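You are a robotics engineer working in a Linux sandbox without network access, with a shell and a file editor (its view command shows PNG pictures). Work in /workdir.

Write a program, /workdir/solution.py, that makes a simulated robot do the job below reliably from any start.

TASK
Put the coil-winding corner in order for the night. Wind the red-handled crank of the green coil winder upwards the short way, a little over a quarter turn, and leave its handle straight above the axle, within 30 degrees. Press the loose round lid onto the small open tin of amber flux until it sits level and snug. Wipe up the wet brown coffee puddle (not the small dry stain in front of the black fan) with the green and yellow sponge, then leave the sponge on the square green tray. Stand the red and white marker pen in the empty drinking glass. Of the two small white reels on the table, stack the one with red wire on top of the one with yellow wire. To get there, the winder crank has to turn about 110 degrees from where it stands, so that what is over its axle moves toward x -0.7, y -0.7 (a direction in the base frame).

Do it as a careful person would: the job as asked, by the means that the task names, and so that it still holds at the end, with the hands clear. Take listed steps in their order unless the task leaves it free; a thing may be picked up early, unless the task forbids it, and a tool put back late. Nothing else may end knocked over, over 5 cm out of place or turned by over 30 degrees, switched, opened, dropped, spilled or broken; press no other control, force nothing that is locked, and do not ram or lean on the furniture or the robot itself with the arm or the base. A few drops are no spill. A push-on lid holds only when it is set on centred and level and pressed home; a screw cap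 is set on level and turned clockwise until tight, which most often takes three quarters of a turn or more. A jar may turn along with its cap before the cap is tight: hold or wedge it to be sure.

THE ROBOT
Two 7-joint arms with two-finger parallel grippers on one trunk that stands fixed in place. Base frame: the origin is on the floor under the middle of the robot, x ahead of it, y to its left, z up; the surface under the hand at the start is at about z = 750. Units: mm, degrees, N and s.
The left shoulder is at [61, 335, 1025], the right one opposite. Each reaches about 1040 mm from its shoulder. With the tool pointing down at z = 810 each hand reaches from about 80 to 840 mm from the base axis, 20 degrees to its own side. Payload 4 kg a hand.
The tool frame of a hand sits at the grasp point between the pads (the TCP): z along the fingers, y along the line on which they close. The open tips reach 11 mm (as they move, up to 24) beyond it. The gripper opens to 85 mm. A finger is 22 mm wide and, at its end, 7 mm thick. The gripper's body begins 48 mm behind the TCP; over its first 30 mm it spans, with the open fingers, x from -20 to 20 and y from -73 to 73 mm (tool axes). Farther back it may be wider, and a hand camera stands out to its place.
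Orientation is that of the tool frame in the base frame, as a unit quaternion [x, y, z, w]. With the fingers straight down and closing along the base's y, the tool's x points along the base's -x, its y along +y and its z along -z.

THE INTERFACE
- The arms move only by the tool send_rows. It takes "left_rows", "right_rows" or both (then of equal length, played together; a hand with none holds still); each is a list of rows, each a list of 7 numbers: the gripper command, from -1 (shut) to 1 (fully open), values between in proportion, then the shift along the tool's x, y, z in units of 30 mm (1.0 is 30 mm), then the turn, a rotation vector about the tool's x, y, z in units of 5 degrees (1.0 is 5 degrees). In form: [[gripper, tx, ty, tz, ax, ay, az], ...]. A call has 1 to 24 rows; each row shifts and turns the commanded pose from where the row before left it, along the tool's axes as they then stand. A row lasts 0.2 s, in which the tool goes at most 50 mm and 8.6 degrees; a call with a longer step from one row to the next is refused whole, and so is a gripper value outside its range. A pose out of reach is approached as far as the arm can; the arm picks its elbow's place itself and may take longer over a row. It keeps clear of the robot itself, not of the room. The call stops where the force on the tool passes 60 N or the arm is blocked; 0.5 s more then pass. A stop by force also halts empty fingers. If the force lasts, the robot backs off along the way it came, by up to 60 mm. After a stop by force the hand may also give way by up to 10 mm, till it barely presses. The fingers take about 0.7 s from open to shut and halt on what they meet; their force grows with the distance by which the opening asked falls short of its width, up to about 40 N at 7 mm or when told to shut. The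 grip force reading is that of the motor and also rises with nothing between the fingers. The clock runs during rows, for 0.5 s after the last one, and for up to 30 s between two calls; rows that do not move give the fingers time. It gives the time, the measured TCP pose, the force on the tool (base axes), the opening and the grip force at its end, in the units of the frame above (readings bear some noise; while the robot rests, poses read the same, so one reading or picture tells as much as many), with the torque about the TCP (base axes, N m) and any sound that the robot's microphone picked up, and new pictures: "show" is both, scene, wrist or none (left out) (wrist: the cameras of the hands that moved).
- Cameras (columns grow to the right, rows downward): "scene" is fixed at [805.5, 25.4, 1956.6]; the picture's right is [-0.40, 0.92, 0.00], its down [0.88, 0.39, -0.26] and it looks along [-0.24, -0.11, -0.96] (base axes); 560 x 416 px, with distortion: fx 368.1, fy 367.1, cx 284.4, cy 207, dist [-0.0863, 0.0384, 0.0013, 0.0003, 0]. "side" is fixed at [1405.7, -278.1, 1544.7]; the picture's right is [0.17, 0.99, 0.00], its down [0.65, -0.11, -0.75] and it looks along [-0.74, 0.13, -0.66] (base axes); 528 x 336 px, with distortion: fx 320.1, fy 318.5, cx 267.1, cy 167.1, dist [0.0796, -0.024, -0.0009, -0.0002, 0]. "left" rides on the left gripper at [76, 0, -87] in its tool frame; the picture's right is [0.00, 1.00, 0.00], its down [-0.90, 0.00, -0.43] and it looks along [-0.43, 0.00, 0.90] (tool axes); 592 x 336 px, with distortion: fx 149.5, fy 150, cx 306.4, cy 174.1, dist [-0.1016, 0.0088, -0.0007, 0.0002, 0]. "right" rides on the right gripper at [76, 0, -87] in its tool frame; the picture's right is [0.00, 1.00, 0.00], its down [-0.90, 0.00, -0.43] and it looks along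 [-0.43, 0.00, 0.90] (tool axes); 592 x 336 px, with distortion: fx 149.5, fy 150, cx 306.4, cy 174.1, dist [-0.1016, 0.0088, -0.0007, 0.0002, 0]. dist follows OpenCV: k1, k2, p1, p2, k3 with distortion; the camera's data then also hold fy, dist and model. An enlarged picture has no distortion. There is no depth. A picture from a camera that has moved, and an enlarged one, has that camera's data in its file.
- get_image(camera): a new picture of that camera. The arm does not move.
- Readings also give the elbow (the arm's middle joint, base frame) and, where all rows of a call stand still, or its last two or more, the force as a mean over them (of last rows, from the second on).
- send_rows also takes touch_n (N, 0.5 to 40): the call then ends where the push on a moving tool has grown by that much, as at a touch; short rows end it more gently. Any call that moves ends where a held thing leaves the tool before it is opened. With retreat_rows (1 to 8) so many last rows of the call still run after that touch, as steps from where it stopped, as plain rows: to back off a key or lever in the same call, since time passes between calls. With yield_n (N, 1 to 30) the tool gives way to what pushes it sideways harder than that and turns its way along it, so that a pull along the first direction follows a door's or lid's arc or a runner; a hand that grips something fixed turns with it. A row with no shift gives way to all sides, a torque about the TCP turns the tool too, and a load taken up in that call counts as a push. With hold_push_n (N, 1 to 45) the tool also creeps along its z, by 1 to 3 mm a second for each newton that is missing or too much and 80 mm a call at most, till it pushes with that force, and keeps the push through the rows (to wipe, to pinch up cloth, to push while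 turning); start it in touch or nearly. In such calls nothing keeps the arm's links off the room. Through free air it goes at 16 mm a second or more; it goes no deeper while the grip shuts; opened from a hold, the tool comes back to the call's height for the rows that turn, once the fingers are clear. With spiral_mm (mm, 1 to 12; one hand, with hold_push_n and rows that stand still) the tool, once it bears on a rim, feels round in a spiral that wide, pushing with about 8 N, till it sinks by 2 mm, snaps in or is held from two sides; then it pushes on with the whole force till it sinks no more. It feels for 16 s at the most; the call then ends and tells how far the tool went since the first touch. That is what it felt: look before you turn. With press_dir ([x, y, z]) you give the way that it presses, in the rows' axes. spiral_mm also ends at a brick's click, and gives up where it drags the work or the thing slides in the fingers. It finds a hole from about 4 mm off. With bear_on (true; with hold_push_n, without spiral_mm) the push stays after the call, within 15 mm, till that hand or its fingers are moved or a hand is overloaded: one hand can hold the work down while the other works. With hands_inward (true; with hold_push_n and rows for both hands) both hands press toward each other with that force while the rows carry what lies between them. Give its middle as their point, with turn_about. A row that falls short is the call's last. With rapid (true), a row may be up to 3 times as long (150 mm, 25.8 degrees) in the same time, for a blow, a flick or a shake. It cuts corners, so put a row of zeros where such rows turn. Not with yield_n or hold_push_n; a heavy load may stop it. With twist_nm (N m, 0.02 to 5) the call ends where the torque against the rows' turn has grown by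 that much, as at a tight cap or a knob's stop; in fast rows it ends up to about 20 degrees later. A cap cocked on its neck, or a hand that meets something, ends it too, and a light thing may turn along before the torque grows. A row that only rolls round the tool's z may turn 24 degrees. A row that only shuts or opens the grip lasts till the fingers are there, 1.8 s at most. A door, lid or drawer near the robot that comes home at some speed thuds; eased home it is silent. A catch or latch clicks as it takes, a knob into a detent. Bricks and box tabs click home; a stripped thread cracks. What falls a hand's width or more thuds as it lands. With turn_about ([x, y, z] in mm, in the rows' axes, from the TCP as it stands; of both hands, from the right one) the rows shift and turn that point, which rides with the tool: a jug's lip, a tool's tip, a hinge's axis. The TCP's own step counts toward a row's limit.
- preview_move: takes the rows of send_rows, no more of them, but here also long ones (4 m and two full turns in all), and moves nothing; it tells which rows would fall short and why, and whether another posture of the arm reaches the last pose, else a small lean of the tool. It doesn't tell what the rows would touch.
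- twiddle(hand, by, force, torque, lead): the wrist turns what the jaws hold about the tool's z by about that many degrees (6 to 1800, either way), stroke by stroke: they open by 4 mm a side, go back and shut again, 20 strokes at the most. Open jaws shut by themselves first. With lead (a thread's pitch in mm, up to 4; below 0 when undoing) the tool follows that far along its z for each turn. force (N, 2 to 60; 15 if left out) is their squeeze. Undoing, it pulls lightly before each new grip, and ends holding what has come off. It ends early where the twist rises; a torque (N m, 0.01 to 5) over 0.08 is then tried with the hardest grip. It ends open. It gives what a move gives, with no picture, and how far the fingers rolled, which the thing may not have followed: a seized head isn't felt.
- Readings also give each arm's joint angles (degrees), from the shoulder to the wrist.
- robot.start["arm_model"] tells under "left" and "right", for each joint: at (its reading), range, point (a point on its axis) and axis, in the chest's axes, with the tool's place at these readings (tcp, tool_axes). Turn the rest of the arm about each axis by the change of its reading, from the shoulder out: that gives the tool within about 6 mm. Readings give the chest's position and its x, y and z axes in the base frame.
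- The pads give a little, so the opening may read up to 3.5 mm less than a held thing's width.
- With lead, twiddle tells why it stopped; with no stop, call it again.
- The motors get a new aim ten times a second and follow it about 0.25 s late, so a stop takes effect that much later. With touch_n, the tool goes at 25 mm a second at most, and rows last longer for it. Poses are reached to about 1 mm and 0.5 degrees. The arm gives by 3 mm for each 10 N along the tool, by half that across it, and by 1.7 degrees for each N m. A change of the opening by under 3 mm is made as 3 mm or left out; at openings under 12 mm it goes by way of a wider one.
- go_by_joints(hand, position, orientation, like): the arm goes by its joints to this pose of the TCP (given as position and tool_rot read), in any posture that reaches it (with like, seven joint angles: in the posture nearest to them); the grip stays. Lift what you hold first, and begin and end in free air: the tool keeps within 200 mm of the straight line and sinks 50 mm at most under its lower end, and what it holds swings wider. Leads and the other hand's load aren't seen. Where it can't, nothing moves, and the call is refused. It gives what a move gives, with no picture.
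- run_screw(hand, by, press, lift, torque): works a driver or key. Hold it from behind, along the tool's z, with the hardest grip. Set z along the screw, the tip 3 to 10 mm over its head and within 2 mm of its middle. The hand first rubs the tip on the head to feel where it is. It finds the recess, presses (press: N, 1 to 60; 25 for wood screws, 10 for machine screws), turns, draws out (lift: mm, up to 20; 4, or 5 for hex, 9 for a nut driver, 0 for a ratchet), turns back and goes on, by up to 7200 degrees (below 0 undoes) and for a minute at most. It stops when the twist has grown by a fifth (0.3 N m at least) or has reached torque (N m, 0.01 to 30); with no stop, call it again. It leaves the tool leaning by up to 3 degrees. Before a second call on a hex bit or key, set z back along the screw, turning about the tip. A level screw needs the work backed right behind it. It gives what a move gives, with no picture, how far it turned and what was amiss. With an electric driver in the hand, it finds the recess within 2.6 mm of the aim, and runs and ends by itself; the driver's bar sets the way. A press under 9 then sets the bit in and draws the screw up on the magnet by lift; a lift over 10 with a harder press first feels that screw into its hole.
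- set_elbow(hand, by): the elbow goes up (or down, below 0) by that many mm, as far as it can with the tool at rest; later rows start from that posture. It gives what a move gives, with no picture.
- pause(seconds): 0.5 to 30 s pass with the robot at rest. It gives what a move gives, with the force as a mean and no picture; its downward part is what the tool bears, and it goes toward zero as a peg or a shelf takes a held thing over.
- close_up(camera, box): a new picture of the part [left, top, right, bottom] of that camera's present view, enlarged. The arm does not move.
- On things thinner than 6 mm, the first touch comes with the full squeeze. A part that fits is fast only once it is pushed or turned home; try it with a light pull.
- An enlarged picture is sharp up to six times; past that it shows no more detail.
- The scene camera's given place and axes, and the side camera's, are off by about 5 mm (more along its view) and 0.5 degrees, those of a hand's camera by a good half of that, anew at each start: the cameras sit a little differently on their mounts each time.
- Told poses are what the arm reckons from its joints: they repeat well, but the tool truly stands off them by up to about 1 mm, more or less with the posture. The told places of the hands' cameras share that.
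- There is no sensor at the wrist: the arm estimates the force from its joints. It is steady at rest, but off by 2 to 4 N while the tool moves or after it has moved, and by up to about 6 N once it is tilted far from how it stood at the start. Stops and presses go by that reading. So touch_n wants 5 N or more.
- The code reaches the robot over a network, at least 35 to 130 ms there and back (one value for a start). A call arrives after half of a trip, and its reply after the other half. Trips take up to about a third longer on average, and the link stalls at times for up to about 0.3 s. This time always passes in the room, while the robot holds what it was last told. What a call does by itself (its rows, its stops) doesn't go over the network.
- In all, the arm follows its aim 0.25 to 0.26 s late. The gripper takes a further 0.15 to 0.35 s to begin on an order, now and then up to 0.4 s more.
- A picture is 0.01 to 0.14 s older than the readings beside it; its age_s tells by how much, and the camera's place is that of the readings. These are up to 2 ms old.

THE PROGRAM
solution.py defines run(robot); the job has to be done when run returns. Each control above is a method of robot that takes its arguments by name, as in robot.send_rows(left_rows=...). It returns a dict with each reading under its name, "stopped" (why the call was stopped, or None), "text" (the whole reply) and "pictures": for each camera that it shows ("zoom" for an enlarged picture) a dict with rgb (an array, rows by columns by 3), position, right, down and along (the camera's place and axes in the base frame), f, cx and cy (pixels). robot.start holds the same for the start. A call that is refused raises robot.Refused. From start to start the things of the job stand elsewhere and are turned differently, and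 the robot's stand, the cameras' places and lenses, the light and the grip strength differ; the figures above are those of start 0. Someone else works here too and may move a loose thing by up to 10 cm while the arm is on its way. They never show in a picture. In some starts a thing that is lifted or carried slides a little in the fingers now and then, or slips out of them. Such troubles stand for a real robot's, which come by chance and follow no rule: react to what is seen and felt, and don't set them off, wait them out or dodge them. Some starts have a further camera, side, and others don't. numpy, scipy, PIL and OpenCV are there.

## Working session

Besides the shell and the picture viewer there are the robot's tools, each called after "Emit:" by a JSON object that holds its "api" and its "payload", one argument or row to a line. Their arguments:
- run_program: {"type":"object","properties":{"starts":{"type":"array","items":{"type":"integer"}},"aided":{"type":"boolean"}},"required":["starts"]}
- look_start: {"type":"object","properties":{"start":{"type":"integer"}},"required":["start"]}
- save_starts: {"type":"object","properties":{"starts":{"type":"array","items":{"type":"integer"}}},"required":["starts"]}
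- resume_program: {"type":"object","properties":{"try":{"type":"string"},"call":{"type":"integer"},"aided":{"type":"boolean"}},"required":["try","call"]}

Start 0 reads:
t: 0.0
left_position: [441.4, 128.4, 1099.8]
left_tool_rot: [-0.001, 1.0, 0.0, 0.0]
left_contact_force: [0.0, 0.0, 0.0]
left_moment: [0.0, 0.0, 0.0]
left_grip_width: 85.1
left_finger_force: 0.0
left_joint angles: [7.3, 18.8, -29.9, 76.5, 9.2, 87.1, 143.7]
left_elbow: [192.0, 318.9, 1424.2]
right_position: [429.4, -164.3, 1147.7]
right_tool_rot: [-0.001, 1.0, 0.0, 0.001]
right_contact_force: [0.0, 0.0, 0.0]
right_moment: [0.0, 0.0, 0.0]
right_grip_width: 85.1
right_finger_force: 0.0
right_joint angles: [1.0, 14.9, -32.2, 72.8, 7.9, 94.3, 148.5]
right_elbow: [165.0, -335.1, 1432.1]
chest position: [-0.1, -0.1, 1025.0]
chest axes: [[1.0, 0.0004, 0.0], [-0.0004, 1.0, 0.0], [0.0, 0.0, 1.0]]
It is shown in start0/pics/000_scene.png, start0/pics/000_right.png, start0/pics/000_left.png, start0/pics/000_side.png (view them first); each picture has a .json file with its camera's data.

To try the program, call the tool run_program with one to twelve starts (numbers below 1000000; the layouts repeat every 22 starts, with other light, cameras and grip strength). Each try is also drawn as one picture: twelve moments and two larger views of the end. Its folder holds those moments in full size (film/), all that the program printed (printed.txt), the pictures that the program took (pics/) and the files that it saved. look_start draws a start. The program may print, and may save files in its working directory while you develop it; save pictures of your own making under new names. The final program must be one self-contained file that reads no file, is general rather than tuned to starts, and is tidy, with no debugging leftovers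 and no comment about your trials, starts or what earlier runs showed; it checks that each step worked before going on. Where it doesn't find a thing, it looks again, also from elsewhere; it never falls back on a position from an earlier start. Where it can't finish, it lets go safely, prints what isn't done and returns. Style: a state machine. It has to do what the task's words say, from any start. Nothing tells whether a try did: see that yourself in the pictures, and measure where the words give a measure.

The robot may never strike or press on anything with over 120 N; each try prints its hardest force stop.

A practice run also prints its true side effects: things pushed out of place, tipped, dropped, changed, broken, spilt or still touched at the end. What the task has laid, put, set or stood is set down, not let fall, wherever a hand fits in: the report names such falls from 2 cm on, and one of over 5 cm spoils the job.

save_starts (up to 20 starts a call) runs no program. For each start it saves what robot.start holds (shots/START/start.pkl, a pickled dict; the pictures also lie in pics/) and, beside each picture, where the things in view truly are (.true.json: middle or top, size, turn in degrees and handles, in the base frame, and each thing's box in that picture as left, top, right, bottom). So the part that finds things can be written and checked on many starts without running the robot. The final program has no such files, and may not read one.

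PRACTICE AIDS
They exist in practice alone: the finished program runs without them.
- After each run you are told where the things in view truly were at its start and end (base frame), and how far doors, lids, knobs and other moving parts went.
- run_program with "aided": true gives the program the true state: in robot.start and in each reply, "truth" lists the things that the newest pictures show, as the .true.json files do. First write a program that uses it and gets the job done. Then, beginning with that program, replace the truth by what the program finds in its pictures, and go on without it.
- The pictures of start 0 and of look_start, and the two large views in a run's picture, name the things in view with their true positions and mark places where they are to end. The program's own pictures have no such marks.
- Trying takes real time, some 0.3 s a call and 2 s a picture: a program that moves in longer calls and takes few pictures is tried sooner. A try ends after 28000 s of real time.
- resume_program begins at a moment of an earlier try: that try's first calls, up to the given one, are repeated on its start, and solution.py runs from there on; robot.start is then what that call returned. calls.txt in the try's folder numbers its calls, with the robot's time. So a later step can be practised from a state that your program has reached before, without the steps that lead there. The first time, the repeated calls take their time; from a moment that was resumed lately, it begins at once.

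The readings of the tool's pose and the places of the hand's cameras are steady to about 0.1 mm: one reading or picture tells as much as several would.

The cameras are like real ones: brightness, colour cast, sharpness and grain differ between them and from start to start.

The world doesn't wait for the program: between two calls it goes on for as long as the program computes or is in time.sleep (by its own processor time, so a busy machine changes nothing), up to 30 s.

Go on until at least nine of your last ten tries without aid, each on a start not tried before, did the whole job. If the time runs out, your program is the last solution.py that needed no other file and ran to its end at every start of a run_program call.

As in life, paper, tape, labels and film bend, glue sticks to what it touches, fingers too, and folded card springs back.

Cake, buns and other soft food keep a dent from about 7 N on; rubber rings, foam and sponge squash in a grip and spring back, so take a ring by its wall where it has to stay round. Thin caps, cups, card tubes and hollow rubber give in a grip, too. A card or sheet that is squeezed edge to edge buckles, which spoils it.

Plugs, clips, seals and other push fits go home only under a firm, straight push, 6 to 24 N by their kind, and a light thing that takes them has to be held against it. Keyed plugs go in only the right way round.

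```bash
cd /workdir; ls -laR . | head -50; cat start0/pics/000_scene.json; nproc; free -g; python3 -c "import cv2, scipy, numpy; print(cv2.__version__, scipy.__version__, numpy.__version__)"; python3 --version
```

```text
.:
total 16
drwxr-xr-x  4 agent agent 4096 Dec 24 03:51 .
drwxr-xr-x 22 root  root  4096 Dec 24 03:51 ..
drwxr-xr-x  2 agent agent 4096 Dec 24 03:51 pics
drwxr-xr-x  3 agent agent 4096 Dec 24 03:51 start0

./pics:
total 8
drwxr-xr-x 2 agent agent 4096 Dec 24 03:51 .
drwxr-xr-x 4 agent agent 4096 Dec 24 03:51 ..

./start0:
total 12
drwxr-xr-x 3 agent agent 4096 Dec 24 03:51 .
drwxr-xr-x 4 agent agent 4096 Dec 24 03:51 ..
drwxr-xr-x 2 agent agent 4096 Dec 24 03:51 pics

./start0/pics:
total 1248
drwxr-xr-x 2 agent agent   4096 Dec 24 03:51 .
drwxr-xr-x 3 agent agent   4096 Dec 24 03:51 ..
-rw-r--r-- 1 agent agent    273 Jan  1  1970 000_left.json
-rw-r--r-- 1 agent agent 294082 Jan  1  1970 000_left.png
-rw-r--r-- 1 agent agent    271 Jan  1  1970 000_right.json
-rw-r--r-- 1 agent agent 282574 Jan  1  1970 000_right.png
-rw-r--r-- 1 agent agent    270 Jan  1  1970 000_scene.json
-rw-r--r-- 1 agent agent 370711 Jan  1  1970 000_scene.png
-rw-r--r-- 1 agent agent    276 Jan  1  1970 000_side.json
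-rw-r--r-- 1 agent agent 301884 Jan  1  1970 000_side.png
{"position": [805.5, 25.4, 1956.6], "right": [-0.4014, 0.9159, 0.0], "down": [0.8838, 0.3873, -0.2623], "along": [-0.2403, -0.1053, -0.965], "f": 368.1, "cx": 284.4, "cy": 207.0, "fy": 367.1, "dist": [-0.0863, 0.0384, 0.0013, 0.0003, 0], "model": "radial", "age_s": 0.1}2
               total        used        free      shared  buff/cache   available
Mem:               3           0           3           0           0           3
Swap:              0           0           0
4.12.0 1.16.1 2.3.5
Python 3.13.15
```

View /workdir/start0/pics/000_scene.png

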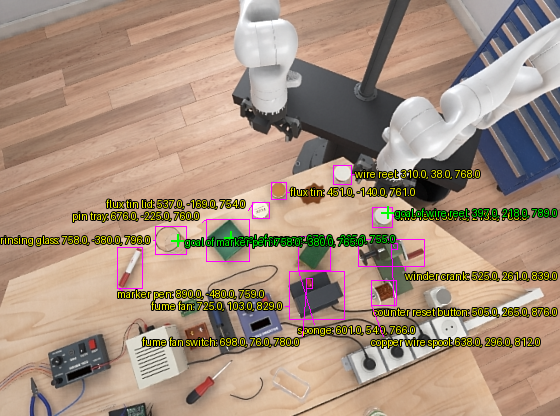

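View /workdir/start0/pics/000_side.png

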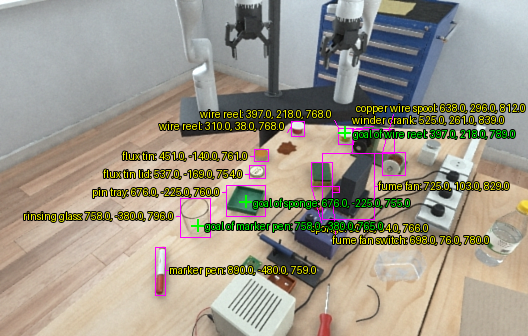

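View /workdir/start0/pics/000_left.png

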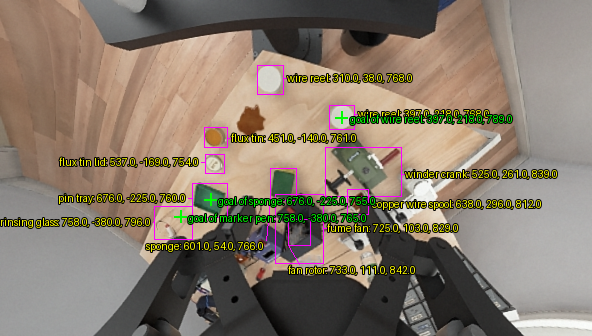

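View /workdir/start0/pics/000_right.png

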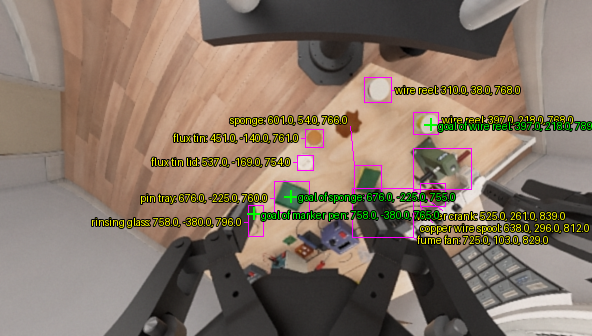

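Emit:
{"api": "save_starts", "payload": {
  "starts": [0,1,2,3,4,5,6,7,8,9,10,11,12,13,14,15,16,17,18,19]
}}

```text
shots/0: start.pkl, pics/000_scene.true.json, pics/000_right.true.json, pics/000_left.true.json, pics/000_side.true.json
shots/1: start.pkl, pics/000_scene.true.json, pics/000_right.true.json, pics/000_left.true.json, pics/000_side.true.json
shots/2: start.pkl, pics/000_scene.true.json, pics/000_right.true.json, pics/000_left.true.json, pics/000_side.true.json
shots/3: start.pkl, pics/000_scene.true.json, pics/000_right.true.json, pics/000_left.true.json, pics/000_side.true.json
shots/4: start.pkl, pics/000_scene.true.json, pics/000_right.true.json, pics/000_left.true.json, pics/000_side.true.json
shots/5: start.pkl, pics/000_scene.true.json, pics/000_right.true.json, pics/000_left.true.json, pics/000_side.true.json
shots/6: start.pkl, pics/000_scene.true.json, pics/000_right.true.json, pics/000_left.true.json, pics/000_side.true.json
shots/7: start.pkl, pics/000_scene.true.json, pics/000_right.true.json, pics/000_left.true.json, pics/000_side.true.json
shots/8: start.pkl, pics/000_scene.true.json, pics/000_right.true.json, pics/000_left.true.json, pics/000_side.true.json
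shots/9: start.pkl, pics/000_scene.true.json, pics/000_right.true.json, pics/000_left.true.json, pics/000_side.true.json
shots/10: start.pkl, pics/000_scene.true.json, pics/000_right.true.json, pics/000_left.true.json, pics/000_side.true.json
shots/11: start.pkl, pics/000_scene.true.json, pics/000_right.true.json, pics/000_left.true.json, pics/000_side.true.json
shots/12: start.pkl, pics/000_scene.true.json, pics/000_right.true.json, pics/000_left.true.json, pics/000_side.true.json
shots/13: start.pkl, pics/000_scene.true.json, pics/000_right.true.json, pics/000_left.true.json, pics/000_side.true.json
shots/14: start.pkl, pics/000_scene.true.json, pics/000_right.true.json, pics/000_left.true.json, pics/000_side.true.json
shots/15: start.pkl, pics/000_scene.true.json, pics/000_right.true.json, pics/000_left.true.json, pics/000_side.true.json
shots/16: start.pkl, pics/000_scene.true.json, pics/000_right.true.json, pics/000_left.true.json, pics/000_side.true.json
shots/17: start.pkl, pics/000_scene.true.json, pics/000_right.true.json, pics/000_left.true.json, pics/000_side.true.json
shots/18: start.pkl, pics/000_scene.true.json, pics/000_right.true.json, pics/000_left.true.json, pics/000_side.true.json
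shots/19: start.pkl, pics/000_scene.true.json, pics/000_right.true.json, pics/000_left.true.json, pics/000_side.true.json
```

```bash
cd /workdir; ls shots/0 shots/0/pics; cat shots/0/pics/000_scene.true.json; echo; python3 -c "
import pickle
s=pickle.load(open('shots/0/start.pkl','rb'))
for k,v in s.items():
    if k=='pictures':
        for c,p in v.items():
            print(c,{a:(b.shape if a=='rgb' else b) for a,b in p.items()})
    else: print(k,':',v)
"
```

```text
shots/0:
pics
start.pkl

shots/0/pics:
000_left.json
000_left.png
000_left.true.json
000_right.json
000_right.png
000_right.true.json
000_scene.json
000_scene.png
000_scene.true.json
000_side.json
000_side.png
000_side.true.json
{"time_s": 0.0, "things": [{"name": "winder crank", "centre": [525.0, 261.0, 839.0], "handles": [[488.0, 347.0, 827.0]], "moves": "turns", "axis": [0.71, -0.71, 0.0], "pivot": [502.0, 262.0, 845.0], "now": 70.0, "shut_open": [0.0, 360.0], "box": [358, 239, 424, 266]}, {"name": "flux tin", "centre": [451.0, -140.0, 761.0], "size": [54.0, 54.0, 22.0], "yaw": -33.0, "tilt": 0, "foot_top_z": [750.0, 772.0], "box": [271, 182, 286, 199]}, {"name": "sponge", "centre": [601.0, 54.0, 766.0], "corners": [[651.0, 74.0, 753.0], [564.0, 93.0, 753.0], [551.0, 34.0, 767.0], [638.0, 15.0, 779.0]], "top_z": 782.0, "box": [298, 236, 330, 270]}, {"name": "pin tray", "centre": [676.0, -225.0, 760.0], "size": [100.0, 100.0, 20.0], "yaw": -116.0, "tilt": 0, "foot_top_z": [750.0, 770.0], "box": [206, 219, 249, 261]}, {"name": "marker pen", "centre": [890.0, -480.0, 759.0], "size": [135.0, 20.0, 18.0], "yaw": 2.0, "tilt": 0, "foot_top_z": [750.0, 768.0], "box": [117, 247, 142, 288]}, {"name": "rinsing glass", "centre": [758.0, -380.0, 796.0], "size": [80.0, 78.0, 92.0], "yaw": 26.0, "tilt": 0, "foot_top_z":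 [750.0, 842.0], "box": [155, 226, 186, 254]}, {"name": "wire reel", "centre": [310.0, 38.0, 768.0], "size": [58.0, 58.0, 36.0], "yaw": -20.0, "tilt": 0, "foot_top_z": [750.0, 786.0], "box": [333, 165, 351, 184]}, {"name": "wire reel", "centre": [397.0, 218.0, 768.0], "size": [58.0, 58.0, 36.0], "yaw": 58.0, "tilt": 0, "foot_top_z": [750.0, 786.0], "box": [372, 207, 392, 227]}, {"name": "counter reset button", "centre": [505.0, 265.0, 876.0], "handles": [[505.0, 265.0, 877.0]], "moves": "slides", "axis": [0.0, 0.0, -1.0], "now": -0.0, "shut_open": [0.0, 2.0], "box": [391, 243, 397, 249]}, {"name": "copper wire spool", "centre": [638.0, 296.0, 812.0], "moves": "turns", "axis": [0.71, -0.71, 0.0], "pivot": [587.0, 347.0, 812.0], "now": 0.0, "shut_open": [0.0, 360.0], "box": [371, 280, 396, 305]}, {"name": "fan rotor", "centre": [733.0, 111.0, 842.0], "moves": "turns", "axis": [0.71, 0.71, 0.0], "pivot": [735.0, 113.0, 842.0], "now": 0.0, "shut_open": [0.0, 360.0]}, {"name": "flux tin lid", "centre": [537.0, -169.0, 754.0], "size": [58.0, 58.0, 9.0], "yaw": -45.0, "tilt": 0, "foot_top_z": [750.0, 759.0], "box": [252, 202, 269, 218]}, {"name": "fume fan switch", "centre": [698.0, 76.0, 780.0], "handles": [[704.0, 82.0, 785.0]], "moves": "turns", "axis": [0.71, -0.71, 0.0], "pivot": [699.0, 77.0, 778.0], "now": 8.0, "shut_open": [8.0, -8.0], "box": [306, 278, 312, 288]}, {"name": "fume fan", "centre": [725.0, 103.0, 829.0], "size": [130.0, 110.0, 158.0], "yaw": -45.0, "tilt": 0, "foot_top_z": [750.0, 908.0], "box": [289, 271, 344, 319]}]}
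stopped : None
text : t: 0.0
left_position: [441.4, 128.4, 1099.8]
left_tool_rot: [-0.001, 1.0, 0.0, 0.0]
left_contact_force: [0.0, 0.0, 0.0]
left_moment: [0.0, 0.0, 0.0]
left_grip_width: 85.1
left_finger_force: 0.0
left_joint angles: [7.3, 18.8, -29.9, 76.5, 9.2, 87.1, 143.7]
left_elbow: [192.0, 318.9, 1424.2]
right_position: [429.4, -164.3, 1147.7]
right_tool_rot: [-0.001, 1.0, 0.0, 0.001]
right_contact_force: [0.0, 0.0, 0.0]
right_moment: [0.0, 0.0, 0.0]
right_grip_width: 85.1
right_finger_force: 0.0
right_joint angles: [1.0, 14.9, -32.2, 72.8, 7.9, 94.3, 148.5]
right_elbow: [165.0, -335.1, 1432.1]
chest position: [-0.1, -0.1, 1025.0]
chest axes: [[1.0, 0.0004, 0.0], [-0.0004, 1.0, 0.0], [0.0, 0.0, 1.0]]
t : 0.0
left_position : [441.4, 128.4, 1099.8]
left_tool_rot : [-0.001, 1.0, 0.0, 0.0]
left_contact_force : [0.0, 0.0, 0.0]
left_moment : [0.0, 0.0, 0.0]
left_grip_width : 85.1
left_finger_force : 0.0
left_joint angles : [7.3, 18.8, -29.9, 76.5, 9.2, 87.1, 143.7]
left_elbow : [192.0, 318.9, 1424.2]
right_position : [429.4, -164.3, 1147.7]
right_tool_rot : [-0.001, 1.0, 0.0, 0.001]
right_contact_force : [0.0, 0.0, 0.0]
right_moment : [0.0, 0.0, 0.0]
right_grip_width : 85.1
right_finger_force : 0.0
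right_joint angles : [1.0, 14.9, -32.2, 72.8, 7.9, 94.3, 148.5]
right_elbow : [165.0, -335.1, 1432.1]
chest position : [-0.1, -0.1, 1025.0]
chest axes : [[1.0, 0.0004, 0.0], [-0.0004, 1.0, 0.0], [0.0, 0.0, 1.0]]
scene {'position': array([ 805.5,   25.4, 1956.6]), 'right': array([-0.4014,  0.9159,  0.    ]), 'down': array([ 0.8838,  0.3873, -0.2623]), 'along': array([-0.2403, -0.1053, -0.965 ]), 'f': 368.1, 'cx': 284.4, 'cy': 207.0, 'fy': 367.1, 'dist': array([-0.0863,  0.0384,  0.0013,  0.0003,  0.    ]), 'model': 'radial', 'age_s': 0.1, 'rgb': (416, 560, 3)}
right {'position': array([ 352.3, -164.7, 1234. ]), 'right': array([1.e-04, 1.e+00, 8.e-04]), 'down': array([ 9.019e-01, -4.000e-04,  4.320e-01]), 'along': array([ 4.320e-01,  7.000e-04, -9.018e-01]), 'f': 149.5, 'cx': 306.4, 'cy': 174.1, 'fy': 150.0, 'dist': array([-0.1016,  0.0088, -0.0007,  0.0002,  0.    ]), 'model': 'radial', 'age_s': 0.124, 'rgb': (336, 592, 3)}
left {'position': array([ 365.2,  128.3, 1186.6]), 'right': array([ 1.2e-03,  1.0e+00, -2.0e-04]), 'down': array([ 0.9029, -0.001 ,  0.4298]), 'along': array([ 4.298e-01, -7.000e-04, -9.029e-01]), 'f': 149.5, 'cx': 306.4, 'cy': 174.1, 'fy': 150.0, 'dist': array([-0.1016,  0.0088, -0.0007,  0.0002,  0.    ]), 'model': 'radial', 'age_s': 0.125, 'rgb': (336, 592, 3)}
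side {'position': array([1405.7, -278.1, 1544.7]), 'right': array([0.1691, 0.9856, 0.    ]), 'down': array([ 0.6483, -0.1112, -0.7532]), 'along': array([-0.7424,  0.1274, -0.6577]), 'f': 320.1, 'cx': 267.1, 'cy': 167.1, 'fy': 318.5, 'dist': array([ 0.0796, -0.024 , -0.0009, -0.0002,  0.    ]), 'model': 'radial', 'age_s': 0.117, 'rgb': (336, 528, 3)}
arm_model : {'left': {'at': [7.26, 18.8, -29.88, 76.51, 9.24, 87.09, 143.69], 'range': [[-175.0, 175.0], [-126.0, 126.0], [-175.0, 175.0], [2.0, 145.0], [-175.0, 175.0], [-117.0, 117.0], [-175.0, 175.0]], 'point': [[60.0, 330.0, -128.4], [60.7, 335.3, 0.0], [128.7, 333.1, 199.2], [192.3, 319.4, 399.3], [356.4, 191.1, 389.8], [441.6, 128.4, 384.4], [441.5, 128.2, 216.9]], 'axis': [[0.0, 0.0, -1.0], [0.1264, 0.992, 0.0], [0.3197, -0.0407, 0.9467], [0.5775, 0.8005, -0.1606], [0.8051, -0.591, -0.0508], [0.5917, 0.8061, -0.0002], [-0.0001, -0.0002, -1.0]], 'slides': [False, False, False, False, False, False, False], 'tcp': [441.5, 128.2, 74.9], 'tool_axes': [[-1.0, -0.0005, 0.0001], [-0.0005, 1.0, -0.0002], [-0.0001, -0.0002, -1.0]]}, 'right': {'at': [0.96, 14.94, -32.15, 72.83, 7.93, 94.27, 148.47], 'range': [[-175.0, 175.0], [-126.0, 126.0], [-175.0, 175.0], [2.0, 145.0], [-175.0, 175.0], [-117.0, 117.0], [-175.0, 175.0]], 'point': [[60.0, -330.0, -128.4], [60.1, -335.4, 0.0], [114.4, -340.8, 203.3], [165.3, -334.6, 407.4], [338.9, -220.3, 424.2], [428.7, -164.7, 432.4], [429.0, -164.5, 264.9]], 'axis': [[0.0, 0.0, 1.0], [-0.0168, 0.9999, 0.0], [-0.2578, -0.0043, -0.9662], [-0.5283, 0.8379, 0.1372], [-0.849, -0.5228, -0.0766], [-0.5243, 0.8515, -0.0003], [-0.0019, -0.0008, 1.0]], 'slides': [False, False, False, False, False, False, False], 'tcp': [429.3, -164.3, 122.9], 'tool_axes': [[-1.0, -0.0017, -0.0019], [-0.0017, 1.0, 0.0008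], [0.0019, 0.0008, -1.0]]}}
```

Emit:
{"api": "save_starts", "payload": {
  "starts": [20,21,22,23,24,25,26,27,28,29,30,31,32,33,34,35,36,37,38,39]
}}

```text
shots/20: start.pkl, pics/000_scene.true.json, pics/000_right.true.json, pics/000_left.true.json, pics/000_side.true.json
shots/21: start.pkl, pics/000_scene.true.json, pics/000_right.true.json, pics/000_left.true.json, pics/000_side.true.json
shots/22: start.pkl, pics/000_scene.true.json, pics/000_right.true.json, pics/000_left.true.json, pics/000_side.true.json
shots/23: start.pkl, pics/000_scene.true.json, pics/000_right.true.json, pics/000_left.true.json, pics/000_side.true.json
shots/24: start.pkl, pics/000_scene.true.json, pics/000_right.true.json, pics/000_left.true.json, pics/000_side.true.json
shots/25: start.pkl, pics/000_scene.true.json, pics/000_right.true.json, pics/000_left.true.json, pics/000_side.true.json
shots/26: start.pkl, pics/000_scene.true.json, pics/000_right.true.json, pics/000_left.true.json, pics/000_side.true.json
shots/27: start.pkl, pics/000_scene.true.json, pics/000_right.true.json, pics/000_left.true.json, pics/000_side.true.json
shots/28: start.pkl, pics/000_scene.true.json, pics/000_right.true.json, pics/000_left.true.json, pics/000_side.true.json
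shots/29: start.pkl, pics/000_scene.true.json, pics/000_right.true.json, pics/000_left.true.json, pics/000_side.true.json
shots/30: start.pkl, pics/000_scene.true.json, pics/000_right.true.json, pics/000_left.true.json, pics/000_side.true.json
shots/31: start.pkl, pics/000_scene.true.json, pics/000_right.true.json, pics/000_left.true.json, pics/000_side.true.json
shots/32: start.pkl, pics/000_scene.true.json, pics/000_right.true.json, pics/000_left.true.json, pics/000_side.true.json
shots/33: start.pkl, pics/000_scene.true.json, pics/000_right.true.json, pics/000_left.true.json, pics/000_side.true.json
shots/34: start.pkl, pics/000_scene.true.json, pics/000_right.true.json, pics/000_left.true.json, pics/000_side.true.json
shots/35: start.pkl, pics/000_scene.true.json, pics/000_right.true.json, pics/000_left.true.json, pics/000_side.true.json
shots/36: start.pkl, pics/000_scene.true.json, pics/000_right.true.json, pics/000_left.true.json, pics/000_side.true.json
shots/37: start.pkl, pics/000_scene.true.json, pics/000_right.true.json, pics/000_left.true.json, pics/000_side.true.json
shots/38: start.pkl, pics/000_scene.true.json, pics/000_right.true.json, pics/000_left.true.json, pics/000_side.true.json
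shots/39: start.pkl, pics/000_scene.true.json, pics/000_right.true.json, pics/000_left.true.json, pics/000_side.true.json
```

```bash
mkdir -p /workdir/dev /workdir/view; cd /workdir; cat > dev/common.py <<'EOF'
import pickle, json, numpy as np, cv2, glob, os
def load(n):
    s=pickle.load(open(f'/workdir/shots/{n}/start.pkl','rb'))
    things=[]
    for f in sorted(glob.glob(f'/workdir/shots/{n}/pics/*.true.json')):
        for t in json.load(open(f))['things']:
            t=dict(t); t.pop('box',None)
            if t not in things: things.append(t)
    return s,things
def save(name,rgb):
    cv2.imwrite(f'/workdir/view/{name}.png',cv2.cvtColor(np.ascontiguousarray(rgb),cv2.COLOR_RGB2BGR))
def sheet(ims,cols,labels=None):
    h=max(i.shape[0] for i in ims); w=max(i.shape[1] for i in ims)
    rows=(len(ims)+cols-1)//cols
    out=np.zeros((rows*h,cols*w,3),np.uint8)
    for k,i in enumerate(ims):
        if i.ndim==2: i=np.dstack([i]*3)
        r,c=divmod(k,cols); out[r*h:r*h+i.shape[0],c*w:c*w+i.shape[1]]=i
        if labels is not None:
            cv2.putText(out,str(labels[k]),(c*w+4,r*h+16),cv2.FONT_HERSHEY_SIMPLEX,0.5,(0,0,0),3)
            cv2.putText(out,str(labels[k]),(c*w+4,r*h+16),cv2.FONT_HERSHEY_SIMPLEX,0.5,(255,255,0),1)
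    return out
EOF
cd dev; python3 -c "
from common import *
for n in range(40):
    s,T=load(n)
    P=s['pictures']
    print(n,list(P),[P[c]['rgb'].shape[:2] for c in P],[round(P[c]['f']) for c in P],P['scene']['position'],s['left_position'],s['right_position'],s['chest position'],s['chest axes'][0])
for g in range(2):
    ims=[load(n)[0]['pictures']['scene']['rgb'] for n in range(g*9,g*9+9)]
    save(f'scenes{g}',sheet(ims,3,list(range(g*9,g*9+9))))
"
```

```text
0 ['scene', 'right', 'left', 'side'] [(416, 560), (336, 592), (336, 592), (336, 528)] [368, 150, 150, 320] [ 805.5   25.4 1956.6] [441.4, 128.4, 1099.8] [429.4, -164.3, 1147.7] [-0.1, -0.1, 1025.0] [1.0, 0.0004, 0.0]
1 ['scene', 'right', 'left', 'side'] [(416, 560), (336, 592), (336, 592), (336, 528)] [294, 150, 150, 447] [ 742.1 -173.8 1942.4] [465.5, 280.2, 1097.3] [435.8, -145.9, 1131.8] [-0.0, 0.3, 1025.0] [1.0, 0.0004, 0.0]
2 ['scene', 'right', 'left', 'side'] [(416, 560), (336, 592), (336, 592), (336, 528)] [297, 150, 150, 447] [ 769.5 -249.2 1924.9] [433.5, 153.3, 1066.5] [435.4, -148.7, 1073.0] [-0.0, -0.1, 1024.6] [1.0, 0.0, 0.0]
3 ['scene', 'right', 'left', 'side'] [(416, 560), (336, 592), (336, 592), (336, 528)] [476, 150, 150, 404] [ 907.1  145.8 2316.1] [431.3, 159.9, 1122.5] [414.4, -198.3, 1137.3] [0.0, 0.1, 1024.8] [1.0, 0.0004, 0.0]
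4 ['scene', 'right', 'left', 'side'] [(416, 560), (336, 592), (336, 592), (336, 528)] [460, 150, 150, 419] [ 829.9  126.6 1836.6] [401.3, 223.7, 1142.4] [430.1, -162.3, 1120.8] [-0.1, 0.1, 1024.9] [1.0, 0.0004, 0.0]
5 ['scene', 'right', 'left', 'side'] [(416, 560), (336, 592), (336, 592), (336, 528)] [355, 150, 150, 429] [ 813.7 -507.4 1914.2] [455.6, -58.4, 1140.1] [423.7, -462.3, 1147.2] [-0.1, -0.2, 1024.7] [1.0, 0.0, 0.0]
6 ['scene', 'right', 'left', 'side'] [(416, 560), (336, 592), (336, 592), (336, 528)] [389, 150, 150, 393] [ 642.6   88.8 1943.8] [414.4, 198.8, 1159.6] [407.0, -212.4, 1139.5] [-0.1, -0.0, 1024.6] [1.0, 0.0004, 0.0]
7 ['scene', 'right', 'left', 'side'] [(416, 560), (336, 592), (336, 592), (336, 528)] [279, 150, 150, 404] [ 714.8  -67.9 1937.6] [457.5, 293.1, 1100.2] [424.5, -176.6, 1131.1] [-0.1, -0.1, 1024.8] [1.0, 0.0004, 0.0]
8 ['scene', 'right', 'left', 'side'] [(416, 560), (336, 592), (336, 592), (336, 528)] [416, 150, 150, 447] [ 818.3 -426.7 2190.5] [364.3, 94.6, 1161.5] [412.4, -202.9, 1159.8] [-0.2, 0.2, 1024.9] [1.0, 0.0, 0.0]
9 ['scene', 'right', 'left', 'side'] [(416, 560), (336, 592), (336, 592), (336, 528)] [358, 150, 150, 282] [ 849.5   96.1 1891.2] [446.9, 108.2, 1121.0] [395.4, -234.4, 1128.2] [-0.0, -0.1, 1024.9] [1.0, 0.0, 0.0]
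10 ['scene', 'right', 'left', 'side'] [(416, 560), (336, 592), (336, 592), (336, 528)] [397, 150, 150, 398] [ 891.4   84.4 1907.8] [427.3, 169.4, 1108.0] [432.9, -154.9, 1066.7] [-0.0, 0.0, 1024.7] [1.0, 0.0004, 0.0]
11 ['scene', 'right', 'left', 'side'] [(416, 560), (336, 592), (336, 592), (336, 528)] [408, 150, 150, 447] [ 584.6  102.2 1913.1] [408.5, 212.2, 1143.8] [443.3, -121.2, 1073.8] [-0.1, 0.0, 1024.9] [1.0, 0.0, 0.0]
12 ['scene', 'right', 'left', 'side'] [(416, 560), (336, 592), (336, 592), (336, 528)] [467, 150, 150, 352] [ -10.9   46.6 1876.6] [428.6, 457.9, 1122.8] [454.3, -65.5, 1082.7] [-0.0, 0.0, 1024.8] [1.0, -0.0002, 0.0]
13 ['scene', 'right', 'left', 'side'] [(416, 560), (336, 592), (336, 592), (336, 528)] [363, 150, 150, 447] [ 534.4  -96.  1947.5] [388.4, 245.6, 1141.9] [446.8, -107.5, 1066.0] [0.1, 0.1, 1024.8] [1.0, -0.0002, 0.0]
14 ['scene', 'right', 'left', 'side'] [(416, 560), (336, 592), (336, 592), (336, 528)] [423, 150, 150, 447] [ 921.5 -173.4 2272. ] [417.9, 191.5, 1114.2] [440.3, -131.5, 1132.2] [0.0, 0.0, 1024.8] [1.0, 0.0, 0.0]
15 ['scene', 'right', 'left', 'side'] [(416, 560), (336, 592), (336, 592), (336, 528)] [413, 150, 150, 384] [ 797.6 -587.5 1877.9] [543.2, -11.5, 1070.9] [391.7, -491.1, 1133.8] [-0.0, -0.1, 1024.7] [1.0, -0.0002, 0.0]
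16 ['scene', 'right', 'left', 'side'] [(416, 560), (336, 592), (336, 592), (336, 528)] [375, 150, 150, 380] [ 444.4 -171.8 1954.9] [423.5, 179.1, 1155.2] [428.0, -168.3, 1147.4] [-0.1, -0.0, 1024.7] [1.0, -0.0002, 0.0]
17 ['scene', 'right', 'left', 'side'] [(416, 560), (336, 592), (336, 592), (336, 528)] [372, 150, 150, 380] [ 788.5  151.1 1902. ] [409.4, 209.5, 1128.6] [419.4, -187.8, 1124.5] [0.3, 0.1, 1024.8] [1.0, 0.0, 0.0]
18 ['scene', 'right', 'left', 'side'] [(416, 560), (336, 592), (336, 592), (336, 528)] [390, 150, 150, 408] [ 744.7   73.  1921.5] [434.8, 149.7, 1076.9] [438.5, -139.4, 1078.9] [-0.1, 0.0, 1024.7] [1.0, 0.0, 0.0]
19 ['scene', 'right', 'left', 'side'] [(416, 560), (336, 592), (336, 592), (336, 528)] [263, 150, 150, 369] [ 634.8 -227.1 1975.7] [421.0, 184.9, 1159.2] [427.1, -169.8, 1091.1] [0.1, -0.2, 1024.8] [1.0, 0.0004, 0.0]
20 ['scene', 'right', 'left', 'side'] [(416, 560), (336, 592), (336, 592), (336, 528)] [487, 150, 150, 355] [ 597.8 -169.7 2249.7] [421.1, 184.9, 1135.5] [449.9, -94.2, 1080.1] [-0.1, 0.0, 1024.8] [1.0, -0.0002, 0.0]
21 ['scene', 'right', 'left', 'side'] [(416, 560), (336, 592), (336, 592), (336, 528)] [281, 150, 150, 390] [ 746.5 -191.9 1949.8] [413.9, 200.2, 1091.5] [438.7, -137.5, 1064.3] [0.0, -0.1, 1024.8] [1.0, 0.0004, 0.0]
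22 ['scene', 'right', 'left', 'side'] [(416, 560), (336, 592), (336, 592), (336, 528)] [355, 150, 150, 326] [ 797.3   82.7 1950.9] [434.6, 150.5, 1100.3] [484.8, -245.4, 1071.5] [0.0, -0.1, 1024.7] [1.0, 0.0004, 0.0]
23 ['scene', 'right', 'left', 'side'] [(416, 560), (336, 592), (336, 592), (336, 528)] [421, 150, 150, 393] [ 831.3   10.2 1936.2] [444.6, 312.7, 1095.5] [364.0, -96.5, 1142.3] [-0.1, -0.2, 1024.8] [1.0, 0.0, 0.0]
24 ['scene', 'right', 'left', 'side'] [(416, 560), (336, 592), (336, 592), (336, 528)] [347, 150, 150, 265] [ 417.7 -172.5 1941. ] [404.2, 218.9, 1149.9] [428.1, -168.0, 1094.7] [-0.0, 0.0, 1024.8] [1.0, 0.0004, 0.0]
25 ['scene', 'right', 'left', 'side'] [(416, 560), (336, 592), (336, 592), (336, 528)] [309, 150, 150, 373] [ 922.6 -229.4 1964.3] [481.2, 252.4, 1073.6] [429.7, -165.5, 1116.2] [-0.0, -0.0, 1024.9] [1.0, 0.0, 0.0]
26 ['scene', 'right', 'left', 'side'] [(416, 560), (336, 592), (336, 592), (336, 528)] [284, 150, 150, 414] [ 682.  -199.  1858.6] [419.7, 187.2, 1144.0] [423.2, -180.1, 1155.5] [0.1, 0.1, 1024.7] [1.0, 0.0004, 0.0]
27 ['scene', 'right', 'left', 'side'] [(416, 560), (336, 592), (336, 592), (336, 528)] [366, 150, 150, 368] [ 744.9 -645.8 1932.6] [369.9, -65.8, 1152.1] [416.9, -484.3, 1113.6] [0.0, -0.1, 1024.6] [1.0, 0.0, 0.0]
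28 ['scene', 'right', 'left', 'side'] [(416, 560), (336, 592), (336, 592), (336, 528)] [375, 150, 150, 384] [ 915.    -6.3 1896.5] [430.8, 160.9, 1070.3] [430.5, -161.5, 1118.9] [0.0, -0.0, 1024.8] [1.0, 0.0004, 0.0]
29 ['scene', 'right', 'left', 'side'] [(416, 560), (336, 592), (336, 592), (336, 528)] [290, 150, 150, 447] [ 777.3  -51.1 1923.7] [407.5, 214.7, 1111.6] [431.4, -159.6, 1084.3] [0.0, 0.1, 1024.8] [1.0, 0.0004, 0.0]
30 ['scene', 'right', 'left', 'side'] [(416, 560), (336, 592), (336, 592), (336, 528)] [396, 150, 150, 401] [ 781.3 -386.9 2199.7] [419.8, 188.0, 1094.5] [426.7, -171.4, 1067.6] [-0.1, -0.1, 1024.7] [1.0, 0.0004, 0.0]
31 ['scene', 'right', 'left', 'side'] [(416, 560), (336, 592), (336, 592), (336, 528)] [312, 150, 150, 384] [ 525.1 -266.3 1933.4] [428.2, 166.7, 1072.0] [484.7, -246.4, 1066.5] [0.0, 0.1, 1024.8] [1.0, 0.0004, 0.0]
32 ['scene', 'right', 'left', 'side'] [(416, 560), (336, 592), (336, 592), (336, 528)] [287, 150, 150, 413] [ 690.5 -359.  1925.9] [435.4, 147.1, 1057.9] [416.6, -195.9, 1151.3] [0.2, -0.0, 1024.9] [1.0, 0.0, 0.0]
33 ['scene', 'right', 'left', 'side'] [(416, 560), (336, 592), (336, 592), (336, 528)] [403, 150, 150, 447] [ 704.7   52.2 1898.8] [493.4, 227.5, 1055.9] [443.9, -119.7, 1065.8] [0.0, -0.1, 1024.6] [1.0, 0.0004, 0.0]
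34 ['scene', 'right', 'left', 'side'] [(416, 560), (336, 592), (336, 592), (336, 528)] [507, 150, 150, 335] [ 209.5  -49.7 2293.2] [428.2, 334.9, 1081.1] [373.7, -42.1, 1147.3] [0.1, 0.1, 1024.8] [1.0, -0.0002, 0.0]
35 ['scene', 'right', 'left', 'side'] [(416, 560), (336, 592), (336, 592), (336, 528)] [507, 150, 150, 447] [ 951.8   27.4 2193.6] [453.7, 299.0, 1109.6] [450.0, -93.3, 1090.0] [-0.0, -0.1, 1024.9] [1.0, -0.0002, 0.0]
36 ['scene', 'right', 'left', 'side'] [(416, 560), (336, 592), (336, 592), (336, 528)] [280, 150, 150, 253] [ 643.6  -54.7 1970.1] [459.9, 289.7, 1119.6] [364.4, -93.3, 1141.0] [-0.1, -0.0, 1024.7] [1.0, 0.0004, 0.0]
37 ['scene', 'right', 'left', 'side'] [(416, 560), (336, 592), (336, 592), (336, 528)] [411, 150, 150, 436] [ 203.5 -794.7 2249.9] [458.4, -34.7, 1163.2] [421.1, -512.2, 1114.5] [0.1, -0.1, 1024.8] [1.0, -0.0002, 0.0]
38 ['scene', 'right', 'left', 'side'] [(416, 560), (336, 592), (336, 592), (336, 528)] [390, 150, 150, 381] [ 915.7 -123.3 1922.7] [430.5, 161.3, 1079.8] [349.1, -140.5, 1160.3] [0.2, 0.1, 1024.7] [1.0, -0.0002, 0.0]
39 ['scene', 'right', 'left', 'side'] [(416, 560), (336, 592), (336, 592), (336, 528)] [297, 150, 150, 404] [ 725.3 -136.8 1935.6] [408.5, 210.8, 1130.9] [427.8, -168.0, 1099.0] [0.0, 0.1, 1024.7] [1.0, 0.0004, 0.0]
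```

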